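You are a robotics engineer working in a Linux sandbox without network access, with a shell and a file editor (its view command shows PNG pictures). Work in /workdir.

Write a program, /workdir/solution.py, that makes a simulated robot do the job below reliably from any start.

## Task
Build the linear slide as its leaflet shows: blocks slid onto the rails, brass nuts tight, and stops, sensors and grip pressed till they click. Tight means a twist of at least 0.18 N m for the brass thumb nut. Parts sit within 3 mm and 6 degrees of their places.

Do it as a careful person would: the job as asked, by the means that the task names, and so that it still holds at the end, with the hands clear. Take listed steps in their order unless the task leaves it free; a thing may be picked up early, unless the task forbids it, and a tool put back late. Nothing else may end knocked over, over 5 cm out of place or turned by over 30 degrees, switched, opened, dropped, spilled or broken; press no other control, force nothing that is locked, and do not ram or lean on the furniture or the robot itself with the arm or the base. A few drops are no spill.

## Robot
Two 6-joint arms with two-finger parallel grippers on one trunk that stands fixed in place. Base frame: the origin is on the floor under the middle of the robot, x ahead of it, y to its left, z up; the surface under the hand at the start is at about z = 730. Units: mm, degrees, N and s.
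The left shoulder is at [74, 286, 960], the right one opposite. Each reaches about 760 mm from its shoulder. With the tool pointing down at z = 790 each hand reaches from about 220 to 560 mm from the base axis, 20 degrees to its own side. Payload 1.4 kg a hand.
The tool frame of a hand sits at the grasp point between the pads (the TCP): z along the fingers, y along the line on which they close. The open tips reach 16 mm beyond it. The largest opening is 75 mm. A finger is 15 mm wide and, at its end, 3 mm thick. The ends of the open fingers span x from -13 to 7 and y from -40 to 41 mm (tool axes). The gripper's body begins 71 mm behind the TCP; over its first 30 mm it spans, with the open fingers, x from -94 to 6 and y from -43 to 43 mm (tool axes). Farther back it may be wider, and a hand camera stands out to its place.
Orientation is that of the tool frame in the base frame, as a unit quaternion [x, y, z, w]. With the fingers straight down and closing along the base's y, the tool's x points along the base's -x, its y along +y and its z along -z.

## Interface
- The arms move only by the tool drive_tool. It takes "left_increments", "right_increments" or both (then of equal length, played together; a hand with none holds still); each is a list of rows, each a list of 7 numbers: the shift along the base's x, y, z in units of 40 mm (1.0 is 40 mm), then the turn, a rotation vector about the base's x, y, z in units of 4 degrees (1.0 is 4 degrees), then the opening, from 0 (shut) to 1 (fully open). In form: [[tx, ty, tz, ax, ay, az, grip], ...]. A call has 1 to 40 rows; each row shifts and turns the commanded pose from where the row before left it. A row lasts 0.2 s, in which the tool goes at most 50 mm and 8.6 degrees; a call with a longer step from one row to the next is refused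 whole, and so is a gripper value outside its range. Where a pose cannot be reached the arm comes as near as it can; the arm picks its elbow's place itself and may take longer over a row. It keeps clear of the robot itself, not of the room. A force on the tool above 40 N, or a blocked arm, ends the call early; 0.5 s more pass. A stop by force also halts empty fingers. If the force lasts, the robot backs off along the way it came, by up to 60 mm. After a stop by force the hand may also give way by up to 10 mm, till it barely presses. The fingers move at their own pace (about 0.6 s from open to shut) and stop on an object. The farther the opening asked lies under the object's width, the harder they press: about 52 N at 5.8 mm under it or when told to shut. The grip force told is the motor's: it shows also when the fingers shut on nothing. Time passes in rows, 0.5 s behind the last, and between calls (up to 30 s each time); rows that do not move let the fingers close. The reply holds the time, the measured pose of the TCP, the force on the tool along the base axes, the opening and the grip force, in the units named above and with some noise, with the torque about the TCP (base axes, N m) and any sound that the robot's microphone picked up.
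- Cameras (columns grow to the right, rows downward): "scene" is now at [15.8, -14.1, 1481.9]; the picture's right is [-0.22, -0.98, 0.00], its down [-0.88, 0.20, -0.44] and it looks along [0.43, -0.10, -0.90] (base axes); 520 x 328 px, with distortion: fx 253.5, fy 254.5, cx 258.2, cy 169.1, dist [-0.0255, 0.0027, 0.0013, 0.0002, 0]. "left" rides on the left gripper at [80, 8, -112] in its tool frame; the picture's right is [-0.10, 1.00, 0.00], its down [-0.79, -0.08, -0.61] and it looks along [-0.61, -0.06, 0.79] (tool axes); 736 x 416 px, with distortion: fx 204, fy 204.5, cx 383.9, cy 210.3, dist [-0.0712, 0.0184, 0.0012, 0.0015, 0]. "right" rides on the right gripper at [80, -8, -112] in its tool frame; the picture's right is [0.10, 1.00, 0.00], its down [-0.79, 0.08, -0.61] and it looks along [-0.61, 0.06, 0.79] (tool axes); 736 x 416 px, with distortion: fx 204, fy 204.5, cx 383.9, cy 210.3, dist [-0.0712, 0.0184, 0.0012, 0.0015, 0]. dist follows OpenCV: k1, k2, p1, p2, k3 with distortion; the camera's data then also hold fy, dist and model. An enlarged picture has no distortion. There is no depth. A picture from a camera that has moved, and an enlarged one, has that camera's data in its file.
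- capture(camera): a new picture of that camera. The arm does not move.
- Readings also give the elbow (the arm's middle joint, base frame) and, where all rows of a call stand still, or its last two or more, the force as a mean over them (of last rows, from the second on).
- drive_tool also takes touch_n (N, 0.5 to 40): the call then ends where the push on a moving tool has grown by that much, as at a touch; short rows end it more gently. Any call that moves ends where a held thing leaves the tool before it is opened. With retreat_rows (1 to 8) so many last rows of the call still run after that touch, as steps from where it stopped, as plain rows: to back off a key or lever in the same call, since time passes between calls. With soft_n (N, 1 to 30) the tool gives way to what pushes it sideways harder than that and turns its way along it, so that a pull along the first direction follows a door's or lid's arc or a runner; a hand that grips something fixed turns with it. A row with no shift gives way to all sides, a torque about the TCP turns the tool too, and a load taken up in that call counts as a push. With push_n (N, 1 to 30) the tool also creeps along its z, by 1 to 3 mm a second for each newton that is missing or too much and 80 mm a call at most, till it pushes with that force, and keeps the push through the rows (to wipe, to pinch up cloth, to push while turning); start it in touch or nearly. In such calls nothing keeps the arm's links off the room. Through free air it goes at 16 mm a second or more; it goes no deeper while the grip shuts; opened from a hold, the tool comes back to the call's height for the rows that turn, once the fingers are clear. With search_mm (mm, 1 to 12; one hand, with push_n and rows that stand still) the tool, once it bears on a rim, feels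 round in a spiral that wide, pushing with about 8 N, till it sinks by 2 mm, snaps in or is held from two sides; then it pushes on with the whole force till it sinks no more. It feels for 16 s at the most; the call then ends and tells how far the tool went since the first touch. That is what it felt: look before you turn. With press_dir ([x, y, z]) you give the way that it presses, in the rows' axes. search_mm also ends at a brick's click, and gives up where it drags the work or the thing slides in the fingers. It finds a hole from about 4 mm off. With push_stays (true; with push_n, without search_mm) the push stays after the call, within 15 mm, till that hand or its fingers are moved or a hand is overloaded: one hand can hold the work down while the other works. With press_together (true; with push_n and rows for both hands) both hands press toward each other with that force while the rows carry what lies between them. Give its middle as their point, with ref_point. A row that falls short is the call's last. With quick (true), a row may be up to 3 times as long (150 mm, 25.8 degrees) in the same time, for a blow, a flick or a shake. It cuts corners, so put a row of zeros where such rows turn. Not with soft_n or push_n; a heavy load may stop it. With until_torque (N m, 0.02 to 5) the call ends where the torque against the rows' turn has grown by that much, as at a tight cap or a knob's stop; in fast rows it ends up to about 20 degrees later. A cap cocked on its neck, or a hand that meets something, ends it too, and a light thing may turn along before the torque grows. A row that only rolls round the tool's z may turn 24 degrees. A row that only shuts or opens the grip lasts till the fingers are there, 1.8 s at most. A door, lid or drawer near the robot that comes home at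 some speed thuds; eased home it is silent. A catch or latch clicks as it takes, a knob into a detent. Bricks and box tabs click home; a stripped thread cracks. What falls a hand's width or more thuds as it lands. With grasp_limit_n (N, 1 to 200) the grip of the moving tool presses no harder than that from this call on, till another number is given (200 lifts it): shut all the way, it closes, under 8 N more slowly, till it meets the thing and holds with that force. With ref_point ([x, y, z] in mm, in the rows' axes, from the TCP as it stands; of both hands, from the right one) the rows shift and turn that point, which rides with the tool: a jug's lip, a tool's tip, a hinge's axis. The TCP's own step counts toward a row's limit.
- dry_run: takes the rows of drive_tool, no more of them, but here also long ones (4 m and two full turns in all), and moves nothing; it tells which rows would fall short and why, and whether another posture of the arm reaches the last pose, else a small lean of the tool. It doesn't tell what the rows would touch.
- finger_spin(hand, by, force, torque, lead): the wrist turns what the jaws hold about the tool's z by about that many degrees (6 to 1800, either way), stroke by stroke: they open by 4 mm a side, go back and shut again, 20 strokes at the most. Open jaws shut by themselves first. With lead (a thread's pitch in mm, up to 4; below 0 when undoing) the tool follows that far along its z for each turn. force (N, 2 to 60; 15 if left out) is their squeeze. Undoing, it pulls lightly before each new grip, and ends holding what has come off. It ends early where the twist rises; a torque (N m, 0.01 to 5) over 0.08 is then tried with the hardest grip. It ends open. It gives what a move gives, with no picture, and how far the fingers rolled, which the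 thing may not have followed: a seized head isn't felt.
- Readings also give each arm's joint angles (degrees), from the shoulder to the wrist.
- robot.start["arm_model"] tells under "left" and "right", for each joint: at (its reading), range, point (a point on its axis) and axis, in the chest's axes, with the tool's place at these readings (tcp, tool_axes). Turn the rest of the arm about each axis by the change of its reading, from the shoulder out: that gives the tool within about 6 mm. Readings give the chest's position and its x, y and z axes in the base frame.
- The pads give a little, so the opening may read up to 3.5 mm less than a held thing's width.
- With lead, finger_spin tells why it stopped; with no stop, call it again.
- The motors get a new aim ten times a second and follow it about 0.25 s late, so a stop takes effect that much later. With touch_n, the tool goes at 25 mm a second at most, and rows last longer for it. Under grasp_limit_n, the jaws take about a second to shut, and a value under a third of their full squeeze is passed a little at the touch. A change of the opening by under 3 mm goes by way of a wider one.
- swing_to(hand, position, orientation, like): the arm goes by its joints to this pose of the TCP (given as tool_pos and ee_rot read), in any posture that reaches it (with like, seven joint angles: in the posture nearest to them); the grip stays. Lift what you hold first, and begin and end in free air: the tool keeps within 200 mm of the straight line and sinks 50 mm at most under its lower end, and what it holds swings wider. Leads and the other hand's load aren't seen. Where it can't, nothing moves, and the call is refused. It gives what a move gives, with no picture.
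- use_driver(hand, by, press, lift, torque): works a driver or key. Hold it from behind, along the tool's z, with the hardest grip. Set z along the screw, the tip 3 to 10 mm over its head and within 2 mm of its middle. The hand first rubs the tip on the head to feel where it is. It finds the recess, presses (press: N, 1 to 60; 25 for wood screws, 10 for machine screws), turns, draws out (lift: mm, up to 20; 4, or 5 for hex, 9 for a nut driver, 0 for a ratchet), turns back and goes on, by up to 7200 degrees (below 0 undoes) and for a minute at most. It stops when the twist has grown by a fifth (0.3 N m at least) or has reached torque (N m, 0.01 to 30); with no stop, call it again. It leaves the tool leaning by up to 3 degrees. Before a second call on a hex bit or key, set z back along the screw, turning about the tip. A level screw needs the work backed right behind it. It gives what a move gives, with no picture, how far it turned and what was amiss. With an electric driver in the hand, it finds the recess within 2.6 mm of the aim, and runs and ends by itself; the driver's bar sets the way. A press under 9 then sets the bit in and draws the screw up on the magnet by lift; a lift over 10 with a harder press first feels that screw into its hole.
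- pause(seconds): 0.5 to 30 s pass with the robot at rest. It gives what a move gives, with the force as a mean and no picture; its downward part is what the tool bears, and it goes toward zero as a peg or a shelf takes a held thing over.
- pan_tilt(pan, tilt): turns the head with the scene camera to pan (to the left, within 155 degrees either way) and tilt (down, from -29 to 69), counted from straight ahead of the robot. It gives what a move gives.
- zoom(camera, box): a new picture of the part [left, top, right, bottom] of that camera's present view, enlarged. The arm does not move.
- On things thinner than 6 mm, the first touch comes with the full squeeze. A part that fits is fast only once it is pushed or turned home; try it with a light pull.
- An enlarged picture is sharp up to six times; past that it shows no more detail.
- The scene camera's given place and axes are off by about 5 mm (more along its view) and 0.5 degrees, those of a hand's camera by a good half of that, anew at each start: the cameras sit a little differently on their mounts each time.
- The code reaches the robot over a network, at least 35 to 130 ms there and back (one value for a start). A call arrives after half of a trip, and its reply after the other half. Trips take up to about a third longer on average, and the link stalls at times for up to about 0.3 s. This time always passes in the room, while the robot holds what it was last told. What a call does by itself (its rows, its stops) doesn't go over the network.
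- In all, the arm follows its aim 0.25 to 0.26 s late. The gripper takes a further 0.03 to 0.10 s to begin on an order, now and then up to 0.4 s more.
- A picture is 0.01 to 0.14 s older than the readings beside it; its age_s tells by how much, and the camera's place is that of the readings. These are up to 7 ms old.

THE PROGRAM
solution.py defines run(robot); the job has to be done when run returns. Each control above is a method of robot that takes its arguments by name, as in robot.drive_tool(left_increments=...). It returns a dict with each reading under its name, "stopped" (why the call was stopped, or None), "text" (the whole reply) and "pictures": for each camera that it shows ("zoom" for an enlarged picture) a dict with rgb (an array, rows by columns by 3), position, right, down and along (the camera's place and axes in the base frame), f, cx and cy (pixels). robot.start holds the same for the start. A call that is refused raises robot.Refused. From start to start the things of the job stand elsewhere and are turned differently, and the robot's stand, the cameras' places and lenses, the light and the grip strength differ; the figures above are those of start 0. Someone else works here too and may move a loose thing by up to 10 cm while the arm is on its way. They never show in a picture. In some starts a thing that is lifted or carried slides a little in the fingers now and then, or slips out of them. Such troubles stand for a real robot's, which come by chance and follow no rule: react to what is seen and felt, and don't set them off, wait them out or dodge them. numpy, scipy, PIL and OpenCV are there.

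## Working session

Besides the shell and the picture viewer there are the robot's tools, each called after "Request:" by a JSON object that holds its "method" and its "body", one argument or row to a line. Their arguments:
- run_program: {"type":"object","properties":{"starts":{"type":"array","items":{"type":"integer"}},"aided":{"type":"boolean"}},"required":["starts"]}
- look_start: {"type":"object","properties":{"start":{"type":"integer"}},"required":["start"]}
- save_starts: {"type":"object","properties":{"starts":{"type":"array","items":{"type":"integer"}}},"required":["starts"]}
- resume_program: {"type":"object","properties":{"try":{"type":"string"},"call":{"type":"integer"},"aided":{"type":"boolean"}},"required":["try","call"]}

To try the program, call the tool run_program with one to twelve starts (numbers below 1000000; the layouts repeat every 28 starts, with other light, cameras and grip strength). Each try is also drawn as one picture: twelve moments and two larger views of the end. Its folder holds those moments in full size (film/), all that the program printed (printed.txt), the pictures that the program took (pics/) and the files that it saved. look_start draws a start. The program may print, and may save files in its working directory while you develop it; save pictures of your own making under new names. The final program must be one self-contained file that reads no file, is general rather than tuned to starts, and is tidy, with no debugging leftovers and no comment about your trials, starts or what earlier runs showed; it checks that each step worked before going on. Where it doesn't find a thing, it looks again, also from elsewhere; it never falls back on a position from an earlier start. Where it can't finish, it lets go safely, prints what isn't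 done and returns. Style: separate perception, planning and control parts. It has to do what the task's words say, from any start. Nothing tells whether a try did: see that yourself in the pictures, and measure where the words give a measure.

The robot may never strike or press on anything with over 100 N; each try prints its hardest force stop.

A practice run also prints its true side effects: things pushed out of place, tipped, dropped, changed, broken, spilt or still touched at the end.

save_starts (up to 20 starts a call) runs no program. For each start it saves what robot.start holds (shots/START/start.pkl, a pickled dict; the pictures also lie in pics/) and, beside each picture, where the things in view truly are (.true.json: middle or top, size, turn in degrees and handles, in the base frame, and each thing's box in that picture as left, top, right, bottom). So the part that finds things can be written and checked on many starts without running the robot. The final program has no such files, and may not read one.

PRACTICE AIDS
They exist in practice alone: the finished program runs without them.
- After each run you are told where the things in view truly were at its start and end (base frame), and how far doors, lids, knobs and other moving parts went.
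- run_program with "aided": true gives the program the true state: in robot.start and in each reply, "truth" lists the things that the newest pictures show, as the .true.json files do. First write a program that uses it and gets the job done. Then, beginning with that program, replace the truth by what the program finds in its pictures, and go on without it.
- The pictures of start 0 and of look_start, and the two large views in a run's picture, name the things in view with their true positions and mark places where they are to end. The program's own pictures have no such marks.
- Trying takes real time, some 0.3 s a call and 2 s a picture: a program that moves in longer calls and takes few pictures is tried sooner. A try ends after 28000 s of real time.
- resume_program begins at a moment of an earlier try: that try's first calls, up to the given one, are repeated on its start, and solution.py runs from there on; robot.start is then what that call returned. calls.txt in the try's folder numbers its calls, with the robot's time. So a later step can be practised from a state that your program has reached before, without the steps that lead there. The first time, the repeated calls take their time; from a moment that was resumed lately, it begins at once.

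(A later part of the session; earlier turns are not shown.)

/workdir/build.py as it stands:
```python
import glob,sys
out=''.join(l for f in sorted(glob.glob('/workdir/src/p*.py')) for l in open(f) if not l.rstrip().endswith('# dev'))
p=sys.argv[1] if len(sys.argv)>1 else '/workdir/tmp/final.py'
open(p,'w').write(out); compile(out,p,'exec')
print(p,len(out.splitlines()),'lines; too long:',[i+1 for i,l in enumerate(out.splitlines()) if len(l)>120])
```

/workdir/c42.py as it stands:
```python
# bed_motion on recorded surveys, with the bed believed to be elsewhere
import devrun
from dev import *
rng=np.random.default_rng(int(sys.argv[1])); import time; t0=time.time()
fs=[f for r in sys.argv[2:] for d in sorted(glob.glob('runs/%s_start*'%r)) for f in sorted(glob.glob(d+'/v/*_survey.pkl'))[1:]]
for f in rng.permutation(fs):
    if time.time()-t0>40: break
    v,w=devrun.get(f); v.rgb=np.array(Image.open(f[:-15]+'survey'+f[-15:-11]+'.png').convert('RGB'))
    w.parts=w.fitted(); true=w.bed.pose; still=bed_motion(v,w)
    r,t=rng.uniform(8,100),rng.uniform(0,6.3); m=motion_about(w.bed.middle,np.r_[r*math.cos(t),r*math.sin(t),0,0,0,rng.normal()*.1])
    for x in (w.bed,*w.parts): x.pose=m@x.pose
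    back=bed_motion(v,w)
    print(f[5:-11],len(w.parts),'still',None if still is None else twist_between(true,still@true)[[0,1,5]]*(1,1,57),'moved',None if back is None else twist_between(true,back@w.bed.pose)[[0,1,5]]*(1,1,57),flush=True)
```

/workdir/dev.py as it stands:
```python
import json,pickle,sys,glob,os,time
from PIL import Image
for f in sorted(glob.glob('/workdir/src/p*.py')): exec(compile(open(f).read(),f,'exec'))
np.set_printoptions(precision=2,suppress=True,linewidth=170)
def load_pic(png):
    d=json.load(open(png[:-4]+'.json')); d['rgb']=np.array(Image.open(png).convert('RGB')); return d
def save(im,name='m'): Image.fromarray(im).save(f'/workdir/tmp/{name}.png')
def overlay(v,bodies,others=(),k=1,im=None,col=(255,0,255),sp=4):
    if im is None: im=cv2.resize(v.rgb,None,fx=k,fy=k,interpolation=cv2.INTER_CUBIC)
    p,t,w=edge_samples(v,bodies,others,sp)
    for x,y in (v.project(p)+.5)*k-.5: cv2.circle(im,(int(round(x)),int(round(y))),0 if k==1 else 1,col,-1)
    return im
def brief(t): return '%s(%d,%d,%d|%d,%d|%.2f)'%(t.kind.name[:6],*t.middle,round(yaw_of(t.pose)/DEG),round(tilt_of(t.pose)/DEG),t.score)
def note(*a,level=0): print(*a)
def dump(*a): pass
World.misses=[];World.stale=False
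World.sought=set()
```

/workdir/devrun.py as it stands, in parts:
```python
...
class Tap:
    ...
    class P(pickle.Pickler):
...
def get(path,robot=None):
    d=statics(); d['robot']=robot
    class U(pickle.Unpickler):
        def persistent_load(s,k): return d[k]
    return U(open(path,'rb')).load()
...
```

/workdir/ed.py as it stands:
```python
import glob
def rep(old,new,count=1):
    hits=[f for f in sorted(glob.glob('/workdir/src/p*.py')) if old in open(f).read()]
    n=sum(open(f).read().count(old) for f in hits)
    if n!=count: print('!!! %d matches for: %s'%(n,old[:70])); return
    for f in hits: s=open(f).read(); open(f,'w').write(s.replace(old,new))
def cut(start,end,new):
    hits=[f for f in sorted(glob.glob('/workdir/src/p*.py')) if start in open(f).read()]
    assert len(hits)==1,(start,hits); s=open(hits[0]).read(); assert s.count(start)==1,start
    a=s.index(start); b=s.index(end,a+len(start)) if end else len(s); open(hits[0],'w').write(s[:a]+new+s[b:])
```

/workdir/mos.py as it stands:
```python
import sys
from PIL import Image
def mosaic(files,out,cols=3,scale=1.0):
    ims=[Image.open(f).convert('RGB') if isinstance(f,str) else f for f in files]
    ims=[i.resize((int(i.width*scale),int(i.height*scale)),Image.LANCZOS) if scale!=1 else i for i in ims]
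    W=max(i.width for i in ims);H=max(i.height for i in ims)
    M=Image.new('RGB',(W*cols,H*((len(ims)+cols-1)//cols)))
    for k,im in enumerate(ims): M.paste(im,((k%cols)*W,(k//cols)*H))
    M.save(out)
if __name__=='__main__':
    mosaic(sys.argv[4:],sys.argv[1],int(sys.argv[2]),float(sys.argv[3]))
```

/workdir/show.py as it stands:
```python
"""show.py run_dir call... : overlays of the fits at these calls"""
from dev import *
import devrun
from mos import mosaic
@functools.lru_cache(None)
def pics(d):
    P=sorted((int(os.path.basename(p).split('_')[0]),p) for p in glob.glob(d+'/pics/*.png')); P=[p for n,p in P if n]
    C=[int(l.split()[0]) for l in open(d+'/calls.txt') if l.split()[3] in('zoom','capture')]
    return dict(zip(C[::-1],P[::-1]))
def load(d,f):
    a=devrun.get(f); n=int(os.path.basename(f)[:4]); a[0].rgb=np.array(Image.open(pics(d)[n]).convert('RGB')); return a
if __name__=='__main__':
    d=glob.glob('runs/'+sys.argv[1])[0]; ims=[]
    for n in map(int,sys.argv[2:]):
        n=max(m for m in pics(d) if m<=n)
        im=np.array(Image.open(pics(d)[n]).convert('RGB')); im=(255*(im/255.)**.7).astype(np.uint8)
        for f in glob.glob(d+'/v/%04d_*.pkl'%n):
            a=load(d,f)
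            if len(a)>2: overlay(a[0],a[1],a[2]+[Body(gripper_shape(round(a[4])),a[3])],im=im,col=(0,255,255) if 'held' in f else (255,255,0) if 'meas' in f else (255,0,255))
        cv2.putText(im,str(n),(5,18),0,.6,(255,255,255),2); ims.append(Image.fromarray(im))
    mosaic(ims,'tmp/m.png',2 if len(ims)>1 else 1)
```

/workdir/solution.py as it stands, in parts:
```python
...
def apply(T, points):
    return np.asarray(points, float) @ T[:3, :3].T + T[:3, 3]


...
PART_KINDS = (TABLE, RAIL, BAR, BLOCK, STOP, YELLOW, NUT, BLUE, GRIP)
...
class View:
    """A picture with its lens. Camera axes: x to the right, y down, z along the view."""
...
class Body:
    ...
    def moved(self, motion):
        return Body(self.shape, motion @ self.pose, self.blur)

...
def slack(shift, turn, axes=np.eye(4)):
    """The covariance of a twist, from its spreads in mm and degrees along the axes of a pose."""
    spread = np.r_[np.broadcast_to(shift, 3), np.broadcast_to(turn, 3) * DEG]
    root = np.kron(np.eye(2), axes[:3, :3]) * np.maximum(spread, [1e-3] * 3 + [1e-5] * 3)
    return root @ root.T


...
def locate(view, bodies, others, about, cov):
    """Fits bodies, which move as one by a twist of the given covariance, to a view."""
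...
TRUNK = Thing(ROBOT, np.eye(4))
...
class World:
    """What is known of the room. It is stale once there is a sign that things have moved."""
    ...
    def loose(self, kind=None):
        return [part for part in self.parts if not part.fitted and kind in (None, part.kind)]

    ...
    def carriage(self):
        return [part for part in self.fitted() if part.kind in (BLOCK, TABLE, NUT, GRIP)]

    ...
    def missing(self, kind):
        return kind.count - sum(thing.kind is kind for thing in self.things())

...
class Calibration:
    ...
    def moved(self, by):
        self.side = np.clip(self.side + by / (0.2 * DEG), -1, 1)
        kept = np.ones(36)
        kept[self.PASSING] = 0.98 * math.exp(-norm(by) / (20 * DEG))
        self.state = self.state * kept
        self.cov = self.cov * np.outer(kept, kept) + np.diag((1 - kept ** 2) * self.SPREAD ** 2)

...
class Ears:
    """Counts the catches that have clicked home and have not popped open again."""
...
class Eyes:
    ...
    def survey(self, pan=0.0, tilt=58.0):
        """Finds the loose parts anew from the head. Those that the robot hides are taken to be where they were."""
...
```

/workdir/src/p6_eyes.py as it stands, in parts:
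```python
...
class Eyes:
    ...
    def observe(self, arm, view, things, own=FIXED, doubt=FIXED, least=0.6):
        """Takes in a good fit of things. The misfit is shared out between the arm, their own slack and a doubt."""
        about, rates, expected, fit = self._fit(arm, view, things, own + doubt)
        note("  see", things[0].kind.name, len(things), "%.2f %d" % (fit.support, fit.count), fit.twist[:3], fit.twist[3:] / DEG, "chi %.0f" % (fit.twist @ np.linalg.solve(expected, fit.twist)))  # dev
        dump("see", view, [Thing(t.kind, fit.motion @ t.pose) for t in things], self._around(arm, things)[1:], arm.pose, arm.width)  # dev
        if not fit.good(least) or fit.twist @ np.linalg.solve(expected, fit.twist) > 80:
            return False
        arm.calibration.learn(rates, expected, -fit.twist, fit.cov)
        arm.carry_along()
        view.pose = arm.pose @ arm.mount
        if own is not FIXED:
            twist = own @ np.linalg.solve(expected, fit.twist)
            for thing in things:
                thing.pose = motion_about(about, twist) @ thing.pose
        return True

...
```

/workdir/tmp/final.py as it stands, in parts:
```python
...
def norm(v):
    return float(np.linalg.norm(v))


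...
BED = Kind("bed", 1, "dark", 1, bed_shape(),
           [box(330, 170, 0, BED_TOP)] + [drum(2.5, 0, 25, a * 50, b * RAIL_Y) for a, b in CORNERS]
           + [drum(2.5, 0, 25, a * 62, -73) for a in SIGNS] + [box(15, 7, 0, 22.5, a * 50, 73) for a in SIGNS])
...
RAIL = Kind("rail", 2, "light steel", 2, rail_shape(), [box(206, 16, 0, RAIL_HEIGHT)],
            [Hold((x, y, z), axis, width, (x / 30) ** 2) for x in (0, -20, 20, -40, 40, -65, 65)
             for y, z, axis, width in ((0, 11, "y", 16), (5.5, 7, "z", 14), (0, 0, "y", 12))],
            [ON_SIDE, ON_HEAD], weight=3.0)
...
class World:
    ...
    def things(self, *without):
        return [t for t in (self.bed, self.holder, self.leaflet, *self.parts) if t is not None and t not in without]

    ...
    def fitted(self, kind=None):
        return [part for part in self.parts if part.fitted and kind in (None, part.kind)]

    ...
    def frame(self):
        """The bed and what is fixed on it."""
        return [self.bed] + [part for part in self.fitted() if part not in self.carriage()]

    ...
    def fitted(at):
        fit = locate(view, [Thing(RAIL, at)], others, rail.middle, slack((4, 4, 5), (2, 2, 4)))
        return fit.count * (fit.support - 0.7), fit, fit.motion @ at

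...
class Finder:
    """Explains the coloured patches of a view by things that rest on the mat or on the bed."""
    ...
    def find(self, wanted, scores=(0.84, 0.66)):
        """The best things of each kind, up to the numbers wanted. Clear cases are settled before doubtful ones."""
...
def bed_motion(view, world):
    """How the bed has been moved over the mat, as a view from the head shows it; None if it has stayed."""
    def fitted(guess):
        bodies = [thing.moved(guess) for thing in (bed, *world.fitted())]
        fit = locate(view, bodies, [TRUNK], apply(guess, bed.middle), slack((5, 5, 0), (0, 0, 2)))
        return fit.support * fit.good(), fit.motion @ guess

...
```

```bash
cd /workdir && ./L 055_start169 690 795 'see bed|check|TROUBLE|SITE|LEG|down|see nut|search|HEARD' | cut -c1-130; echo; ./L 055_start168 983 1057 'see bed|check|TROUBLE|SITE|LEG|down|see blue|search|HEARD' | cut -c1-130; ./P show.py 055_start169 703 729 742 743
```

```text
690 945 SITE nut [-28.2 -36. 51.6]
690 945 LEG nut(253,-267,737|0,0|0.87) right site cost 0.7 hold [0. 0. 11.5] y head 75 135 lean 10 10 [375.79 27.64 781.6]
694 953 check bed 0.00 0
694 953 see nut 1 0.98 197 [0.75 0.1 0.8] [0.0 -0.0 0.] chi 1
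696 955 check bed 0.00 0
696 955 see nut 1 0.95 191 [-0.51 -0.2 0.0] [0.0 -0.0 0.] chi 0
699 957 check bed 0.00 0
699 957 see nut 1 0.97 188 [0.2 0.27 0.2] [0.0 -0.0 0.] chi 0
704 966 see bed 7 0.34 341 [-5.18 -1.4 -0.1] [-0.2 0.5 0.1] chi 20
704 966 see bed 7 0.38 332 [-5.96 -3.4 -0.3] [-0.0 0.0 0.0] chi 3
704 966 check bed 0.33 341
705 966 TROUBLE the bed is not where it was seen
709 973 see bed 7 0.00 49 [-0. 0. 0.] [0. -0. 0.] chi 0
709 973 see bed 7 0.61 45 [-0.14 10.6 0.6] [0.0 -0.0 -0.2] chi 7
709 973 check bed 0.00 49
709 973 see bed 7 0.00 49 [-0. 0. 0.] [0. -0. 0.] chi 0
710 973 see bed 7 0.08 250 [-2.45 0.4 -0.8] [-0.0 0.2 0.1] chi 4
710 973 see bed 7 0.45 266 [-6.65 10.7 -0.1] [0.0 0.0 -0.1] chi 9
710 973 check bed 0.10 229
710 973 see bed 7 0.08 250 [-2.45 0.4 -0.8] [-0.0 0.2 0.1] chi 4
712 977 down [-1.44 0.13 -1.1]
715 980 check bed 0.37 239
727 984 SITE nut [-28.2 -36. 51.6]
727 984 LEG nut(444,58,783|0,0|0.92) left site cost 0.6 hold [0. 0. 11.5] y head -90 60 lean 10 10 [368.47 33.71 781.6]
731 997 check bed 0.78 257
731 997 see nut 1 0.73 167 [-3.49 -3.4 2.1] [-0.0 -0.0 -0.0] chi 7
734 1001 check bed 0.72 249
734 1001 see nut 1 0.69 157 [-0.22 0.0 1.8] [-0.0 -0.0 -0.] chi 4
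734 1001 see nut 1 0.93 172 [-0.14 1.7 4.1] [-0.4 0.3 -0.3] chi 6
736 1004 check bed 0.76 246
736 1004 see nut 1 0.97 164 [0.16 0.7 0.5] [0. -0.0 0.0] chi 0
740 1015 HEARD pop, pop, pop, pop
742 1016 see bed 7 0.46 401 [-1.14 -0.3 0.0] [-0.0 0.1 -0.1] chi 1
742 1016 see bed 7 0.47 401 [-1.18 -0.2 0.1] [-0.0 0.0 -0.1] chi 0
742 1016 check bed 0.46 401
743 1016 TROUBLE the bed is not where it was seen
745 1021 HEARD snap
747 1022 see bed 7 0.83 14 [0.5 1.33 -0.9] [0.1 0.0 0.1] chi 1
747 1022 see bed 7 0.82 14 [0.08 1.6 -0.1] [0.0 0.0 0.3] chi 0
747 1022 check bed 0.83 14
747 1022 see bed 7 0.83 14 [0.5 1.33 -0.9] [0.1 0.0 0.1] chi 1
748 1022 see bed 7 0.71 230 [0.55 1.0 -1.9] [0.2 0.0 0.0] chi 3
748 1022 see bed 7 0.70 230 [0.54 1.0 -1.9] [0.2 0.1 0.0] chi 3
748 1022 check bed 0.70 230
748 1022 see bed 7 0.71 230 [0.55 1.0 -1.9] [0.2 0.0 0.0] chi 3
750 1028 down [-11.14 -7.49 35.9]
753 1031 check bed 0.74 251
765 1035 SITE nut [-28.2 -36. 51.6]
765 1035 LEG nut(415,-239,737|0,0|0.94) right site cost 1.2 hold [0. 0. 11.5] y head 15 105 lean 10 10 [368.47 33.71 781.6]
769 1055 check bed 1.00 2
769 1055 see nut 1 0.95 198 [0.83 -0.1 -0.0] [-0.0 -0.0 -0.] chi 0
772 1058 check bed 0.56 8
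772 1058 see nut 1 0.96 192 [0.14 -0.0 -0.1] [-0.0 -0. 0.] chi 0
776 1062 check bed 0.76 10
776 1062 see nut 1 0.99 188 [-0.33 0.0 -0.3] [-0. 0.0 0.] chi 0
781 1070 see bed 7 0.88 234 [0.15 0.7 0.3] [0.1 -0.0 0.] chi 1
783 1072 see bed 7 0.89 231 [0.03 -0.0 -0.3] [0. 0.0 -0.0] chi 1
789 1082 see bed 7 0.60 397 [-2.33 2.5 -0.4] [0.2 0.2 0.2] chi 8
789 1082 see bed 7 0.58 394 [-2.34 2.9 -0.4] [0.1 0.2 0.1] chi 4
789 1082 check bed 0.59 396
790 1082 TROUBLE the bed is not where it was seen
794 1088 see bed 7 0.89 55 [0.13 0.1 0.1] [0.0 0.0 -0.0] chi 0

983 1366 see bed 7 0.95 570 [-0.1 0.06 -0.1] [-0.0 0.0 -0.] chi 2
983 1366 SITE blue sensor [-50. 73. 14.]
983 1366 LEG blue s(431,221,742|19,0|0.95) left site cost 1.1 hold [0. 0. 16.] x head -71 -0 lean 10 10 [429.71 -24.98 744.]
986 1370 check bed 0.00 0
986 1370 see blue sensor 1 0.99 209 [-0.41 0.8 -0.2] [0.0 0.0 -0.4] chi 0
988 1372 check bed 0.00 0
988 1372 see blue sensor 1 0.99 207 [0.16 0.0 -0.1] [-0.0 -0.0 -0.1] chi 0
994 1379 check bed 0.00 0
994 1379 see blue sensor 1 0.99 208 [0.33 0.0 0.4] [0. -0.0 -0.0] chi 0
999 1388 HEARD pop
1001 1389 see bed 7 0.13 522 [-1.25 -1.4 -0.1] [-0.0 0.0 -0.1] chi 2
1001 1389 see bed 7 0.14 525 [11.3 6.07 0.0] [0.0 -0.0 -2.4] chi 11
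1001 1389 check bed 0.13 522
1002 1389 TROUBLE the bed is not where it was seen
1006 1395 see bed 7 0.04 46 [-0. -0.04 0.0] [-0. -0. -0.] chi 0
1006 1395 see bed 7 0.00 43 [-0.02 -11.7 0.7] [-0.0 -0.0 -1.1] chi 8
1006 1395 check bed 0.04 46
1006 1395 see bed 7 0.04 46 [-0. -0.04 0.0] [-0. -0. -0.] chi 0
1007 1395 see bed 7 0.03 223 [0.14 0.0 -0.0] [0. -0.0 0.0] chi 0
1007 1395 see bed 7 0.07 231 [2.99 -0.1 0.1] [-0.0 -0.0 -1.7] chi 1
1007 1395 check bed 0.03 223
1007 1395 see bed 7 0.03 223 [0.14 0.0 -0.0] [0. -0.0 0.0] chi 0
1009 1399 down [1.58 -0.22 12.0]
1012 1403 check bed 0.02 234
1024 1408 SITE blue sensor [-50. 73. 14.]
1024 1408 LEG blue s(361,167,737|-139,90|0.87) left ground cost 12.6 hold [0. 4.5 20.5] x head -49 60 lean 45 -35 [401.81 263.14 7
1027 1443 check bed 0.25 166
1028 1443 TROUBLE the bed is not where it was seen
1030 1445 check bed 0.14 145
1042 1450 SITE blue sensor [-50. 73. 14.]
1042 1450 LEG blue s(361,167,737|-139,90|0.89) left ground cost 15.5 hold [0. 4.5 20.5] x head -49 60 lean 50 -35 [400.9 261.56 72
1045 1486 check bed 0.27 198
1046 1486 TROUBLE the bed is not where it was seen
1048 1487 check bed 0.09 144
```

View /workdir/tmp/m.png

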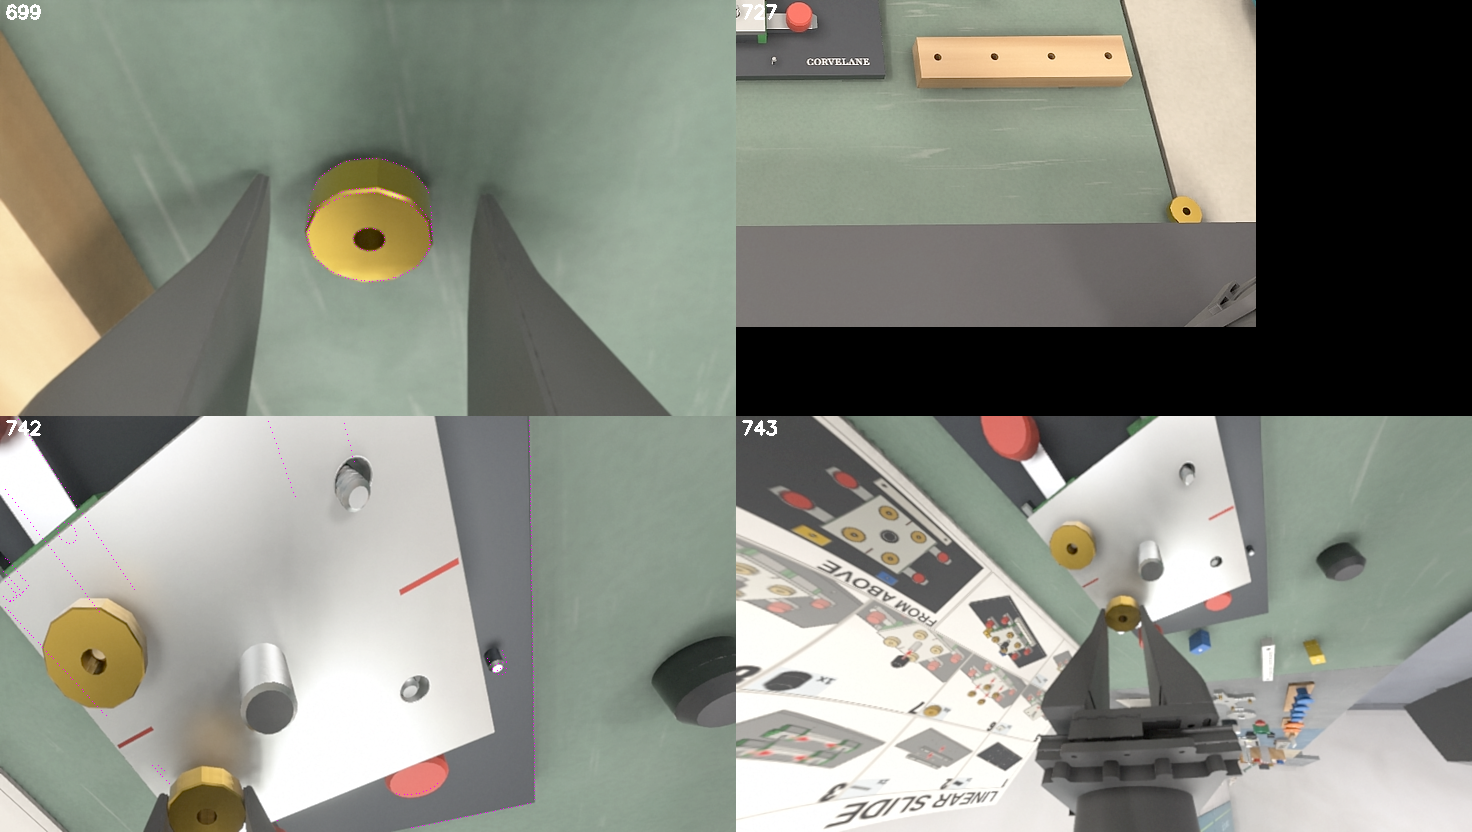

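```bash
cd /workdir && cat > tmp/e.py <<'EOF'
from ed import *
rep('''            return False
        if thing.kind is RAIL and thing.score < 0.88:
''','''            return False
        twins = world.fitted(thing.kind) if thing.kind.size < 100 else []
        if any(norm((twin.middle - thing.middle)[:2]) < 18 for twin in twins):
            return False
        if thing.kind is RAIL and thing.score < 0.88:
''')
EOF
python tmp/e.py; cat > tmp/a.py <<'EOF'
import devrun
from dev import *
for f in ('runs/055_start168/v/1024_survey.pkl',):
    v,w=devrun.get(f); v.rgb=np.array(Image.open(f[:-15]+'survey'+f[-15:-11]+'.png').convert('RGB'))
    w.parts=w.fitted(); print(brief(w.bed))
    F=Finder(v,w,w.things(w.bed,*w.parts)); m=F.masks['dark'].copy()
    found=F.find({BED:1},(0.2,)); print([brief(t) for t in found], bed_motion(v,w))
    im=overlay(v,found or [w.bed]); im[m]=im[m]//2+np.uint8((0,100,100)); save(im)
EOF
./P tmp/a.py
```

```text
bed(356,-74,737|-90,0|1.00)
['bed(406,-19,735|-90,0|0.70)'] None
```

View /workdir/tmp/m.png

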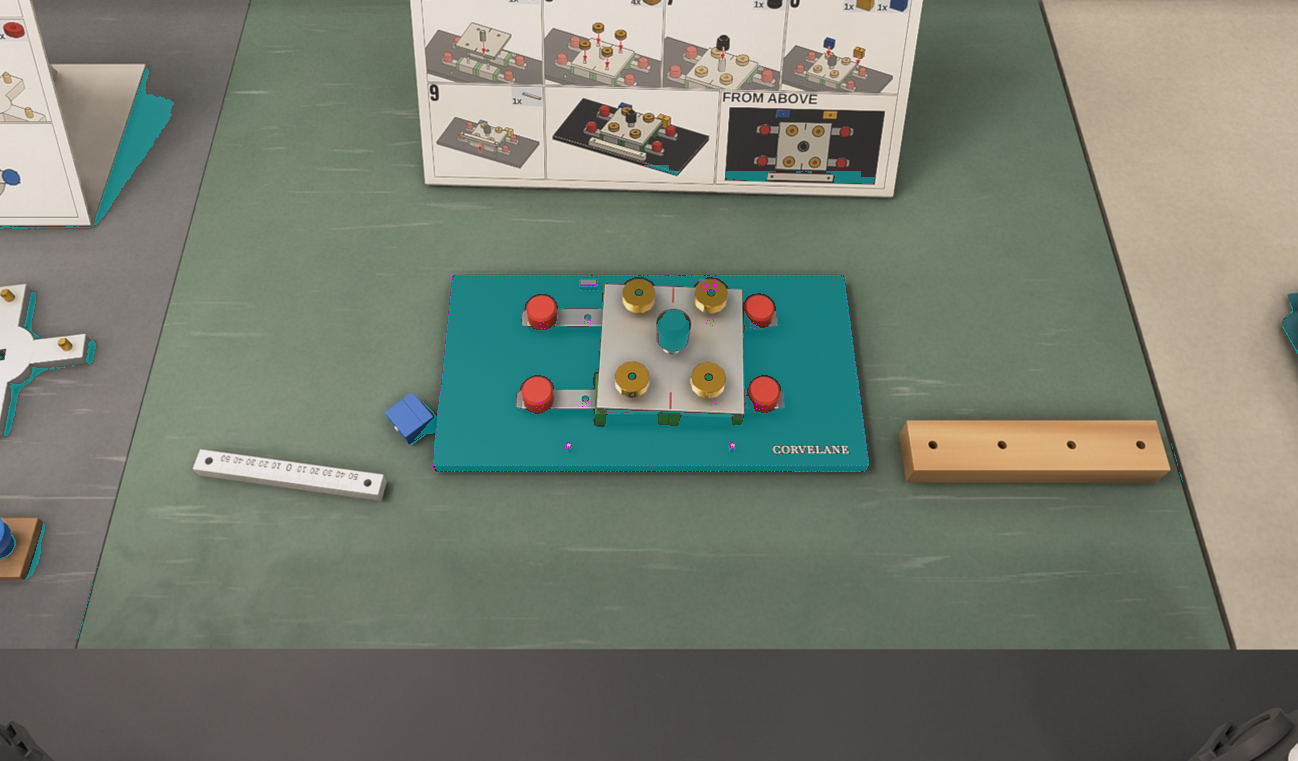

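```bash
cd /workdir && cat > tmp/e.py <<'EOF'
from ed import *
rep('''        bodies = [thing.moved(guess) for thing in (bed, *world.fitted())]
        fit = locate(view, bodies, [TRUNK], apply(guess, bed.middle), slack((5, 5, 0), (0, 0, 2)))
''','''        frame, carriage = ([thing.moved(guess) for thing in things] for things in (world.frame(), world.carriage()))
        fit = locate(view, frame, [TRUNK, *carriage], apply(guess, bed.middle), slack((5, 5, 0), (0, 0, 2)))
''')
EOF
python tmp/e.py; sed -i 's/time.time()-t0>40/time.time()-t0>20/' c42.py; (./P c42.py 1 050 047 048 044 039 > tmp/o1.txt 2>&1 & ./P tmp/a.py > tmp/o2.txt 2>&1; wait); cat tmp/o2.txt; cut -d' ' -f2- tmp/o1.txt | tr '\n' ';'; cat > tmp/b.py <<'EOF'
# the real move of 053/156, replayed through Eyes.survey
from show import *
d='runs/053_start156'; P=pics(d)
class R:
    def pan_tilt(s,**k): pass
w=World(); e=Eyes(R(),w,Ears())
for first in (6,158):
    it=iter(range(first,first+14)); e._picture=lambda *a: View(load_pic(P[next(it)]))
    e.survey(); print(brief(w.bed),[brief(t) for t in w.loose(RAIL)],{k.name:w.missing(k) for k in PART_KINDS if w.missing(k)})
EOF
./P tmp/b.py; rm -f tmp/fast tmp/beddrill; python build.py solution.py && python lint.py solution.py; cp solution.py old/solution_056.py; cp -r src old/src_056; diff old/solution_053.py solution.py
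```

```text
bed(356,-74,737|-90,0|1.00)
['bed(406,-19,735|-90,0|0.70)'] [[ 1.    0.   -0.   48.36]
 [-0.    1.    0.   55.08]
 [ 0.   -0.    1.   -0.  ]
 [ 0.    0.    0.    1.  ]]
14 still None moved [ 0.05 -0.06  0.01];0 still None moved [0.   0.   0.01];9 still None moved [-0.03  0.01 -0.02];3 still None moved [-0.2  -0.01 -0.01];10 still None moved [ 0.05  0.03 -0.01];1 still None moved [ 0.06 -0.01  0.  ];13 still None moved [ 0.    0.06 -0.  ];10 still None moved [ 0.06  0.01 -0.01];13 still None moved [ 0.01 -0.06  0.01];15 still None moved [ 0.05  0.09 -0.  ];1 still None moved [-0.03  0.03 -0.01];1 still None moved [ 0.06 -0.01  0.01];14 still None moved [ 0.06 -0.07  0.01];9 still None moved [-0.03  0.01 -0.01];1 still None moved [-0.12 -0.05 -0.05];0 still None moved [ 0.03  0.01 -0.  ];14 still None moved [ 0.06 -0.06  0.01];9 still None moved [0.01 0.07 0.02];1 still None moved [-0.06 -0.03 -0.02];4 still None moved [-0.1  -0.04  0.02];4 still None moved [ 0.   -0.02  0.01];bed(405,20,736|-90,0|1.00) ['rail(216,99,737|95,0|0.98)', 'rail(276,40,737|88,0|0.98)'] {'stop': 1, 'nut': 1}
BEDFOUND [-24.33  17.54   0.  ] -0.35100615719964484
bed(380,37,737|-90,0|1.00) ['rail(216,99,737|95,0|0.98)', 'rail(287,39,737|90,0|0.97)'] {'stop': 1, 'nut': 1}
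solution.py 3139 lines; too long: []
unused local __init__ mask
unused local _blank_out mask
3133                 print("Stopped:", trouble)
3135         print("Not done: " + ", ".join(undone) if undone else "The slide is built.")
912a913,916
>     def frame(self):
>         """The bed and what is fixed on it."""
>         return [self.bed] + [part for part in self.fitted() if part not in self.carriage()]
> 
1180c1184
<     def find(self, wanted):
---
>     def find(self, wanted, scores=(0.84, 0.66)):
1183c1187
<         for least, colour in itertools.product((0.84, 0.66), dict.fromkeys(c for k in wanted for c in k.colours)):
---
>         for least, colour in itertools.product(scores, dict.fromkeys(c for k in wanted for c in k.colours)):
1239a1244,1246
>         twins = world.fitted(thing.kind) if thing.kind.size < 100 else []
>         if any(norm((twin.middle - thing.middle)[:2]) < 18 for twin in twins):
>             return False
1344a1352,1367
> def bed_motion(view, world):
>     """How the bed has been moved over the mat, as a view from the head shows it; None if it has stayed."""
>     def fitted(guess):
>         frame, carriage = ([thing.moved(guess) for thing in things] for things in (world.frame(), world.carriage()))
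>         fit = locate(view, frame, [TRUNK, *carriage], apply(guess, bed.middle), slack((5, 5, 0), (0, 0, 2)))
>         return fit.support * fit.good(), fit.motion @ guess
> 
>     bed, guesses = world.bed, [np.eye(4)]
>     for found in Finder(view, world, world.things(bed, *world.parts)).find({BED: 1}, (0.45,)):
>         yaw = yaw_of(bed.pose) + wrap(yaw_of(found.pose) - yaw_of(bed.pose), math.pi)
>         guesses.append(flat_pose(*found.pose[:2, 3], MAT_Z, yaw) @ inv(bed.pose))
>     support, motion = max(map(fitted, guesses), key=lambda rival: rival[0])
>     corners = apply(bed.pose, bed.shape.corners)
>     return motion if support and np.abs(apply(motion, corners) - corners).max() > 4 else None
> 
> 
1726a1750
>         self.head_mount, self.alarms = None, 0
1751,1752c1775,1776
<     def survey(self, pan=0.0, tilt=58.0):
<         """Finds the loose parts anew from the head. Those that the robot hides are taken to be where they were."""
---
>     def survey(self, sited=(), pan=0.0, tilt=58.0):
>         """Finds the bed and the loose parts anew from the head, but for those at their sites or under the trunk."""
1756,1757c1780,1785
<         fixed = [world.bed, *world.fitted()]
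<         fit = locate(view, fixed[:1], fixed[1:], world.bed.middle, slack(6, (0.4, 0.4, 1)))
---
>         hidden = [part for part in world.loose() if part.middle[0] < 235]
>         world.parts, world.stale = [part for part in world.parts if part.fitted or part in sited], False
>         if self.head_mount is not None:
>             view.pose = view.told @ self.head_mount
>             self._follow_bed(view)
>         fit = locate(view, [world.bed], world.parts, world.bed.middle, slack(6, (0.4, 0.4, 1)))
1760,1761c1788,1789
<         hidden = [part for part in world.loose() if part.middle[0] < 235]
<         world.parts, world.stale = world.fitted(), False
---
>         if self.head_mount is None:
>             self.head_mount = inv(view.told) @ view.pose
1768a1797,1803
>     def _follow_bed(self, view):
>         motion = bed_motion(view, self.world)
>         if motion is not None:
>             self.alarms = 0
>             for thing in (self.world.bed, *self.world.parts):
>                 thing.pose = motion @ thing.pose
> 
1834a1870,1877
>     def check_bed(self, arm, view, least):
>         """Ends the action if the bed fits neither a view nor a second, wide one. A false alarm lowers the demand."""
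>         world, fit = self.world, self._fit(arm, view, self.world.frame(), FIXED)[-1]
>         poor = fit.count > 60 and fit.support < least - 0.08 * self.alarms
>         if poor and not world.stale and not self._fit(arm, self.look(arm), world.frame(), FIXED)[-1].good(0.78):
>             world.stale, self.alarms = True, self.alarms + 1
>             raise Trouble("the bed is not where it was seen")
> 
1837a1881
>         self.check_bed(arm, view, 0.5)
1854,1856c1898,1899
<         world, bed, carriage = self.world, self.world.bed.pose, self.world.carriage()
<         fixed, doubt = [world.bed] + [part for part in world.fitted() if part not in carriage], slack(0.1, 0.03)
<         if self.observe(arm, view, fixed, doubt=doubt, least=0.8):
---
>         world, bed, frame, doubt = self.world, self.world.bed.pose, self.world.frame(), slack(0.1, 0.03)
>         if self.observe(arm, view, frame, doubt=doubt, least=0.8):
1858,1861c1901,1905
<         better = max(self._fit(arm, view, fixed, doubt)[-1].support + 0.12, 0.68)
<         if not self.observe(arm, view, fixed, slack((4, 4, 0), (0, 0, 2)), doubt, better):
<             return self.observe(arm, view, fixed, doubt=doubt, least=0.55)
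<         for part in carriage:
---
>         better = max(self._fit(arm, view, frame, doubt)[-1].support + 0.12, 0.77)
>         if not self.observe(arm, view, frame, slack((4, 4, 0), (0, 0, 2)), doubt, better):
>             self.check_bed(arm, view, 0.7)
>             return self.observe(arm, view, frame, doubt=doubt, least=0.7 if world.stale else 0.55)
>         for part in world.carriage():
2808c2852
<                 eyes.survey(pan, tilt)
---
>                 eyes.survey(pan=pan, tilt=tilt)
2825c2869
<         self.eyes.survey()
---
>         self.eyes.survey([site.part for site in self.sites])
2843c2887
<         self.world.parts.remove(part)
---
>         self.world.parts = [other for other in self.world.parts if other is not part]
3049a3094,3095
>                     if self.world.bed is not None:
>                         self.eyes.check_bed(self.hands.working, self.eyes.look(self.hands.working), 0.65)
```

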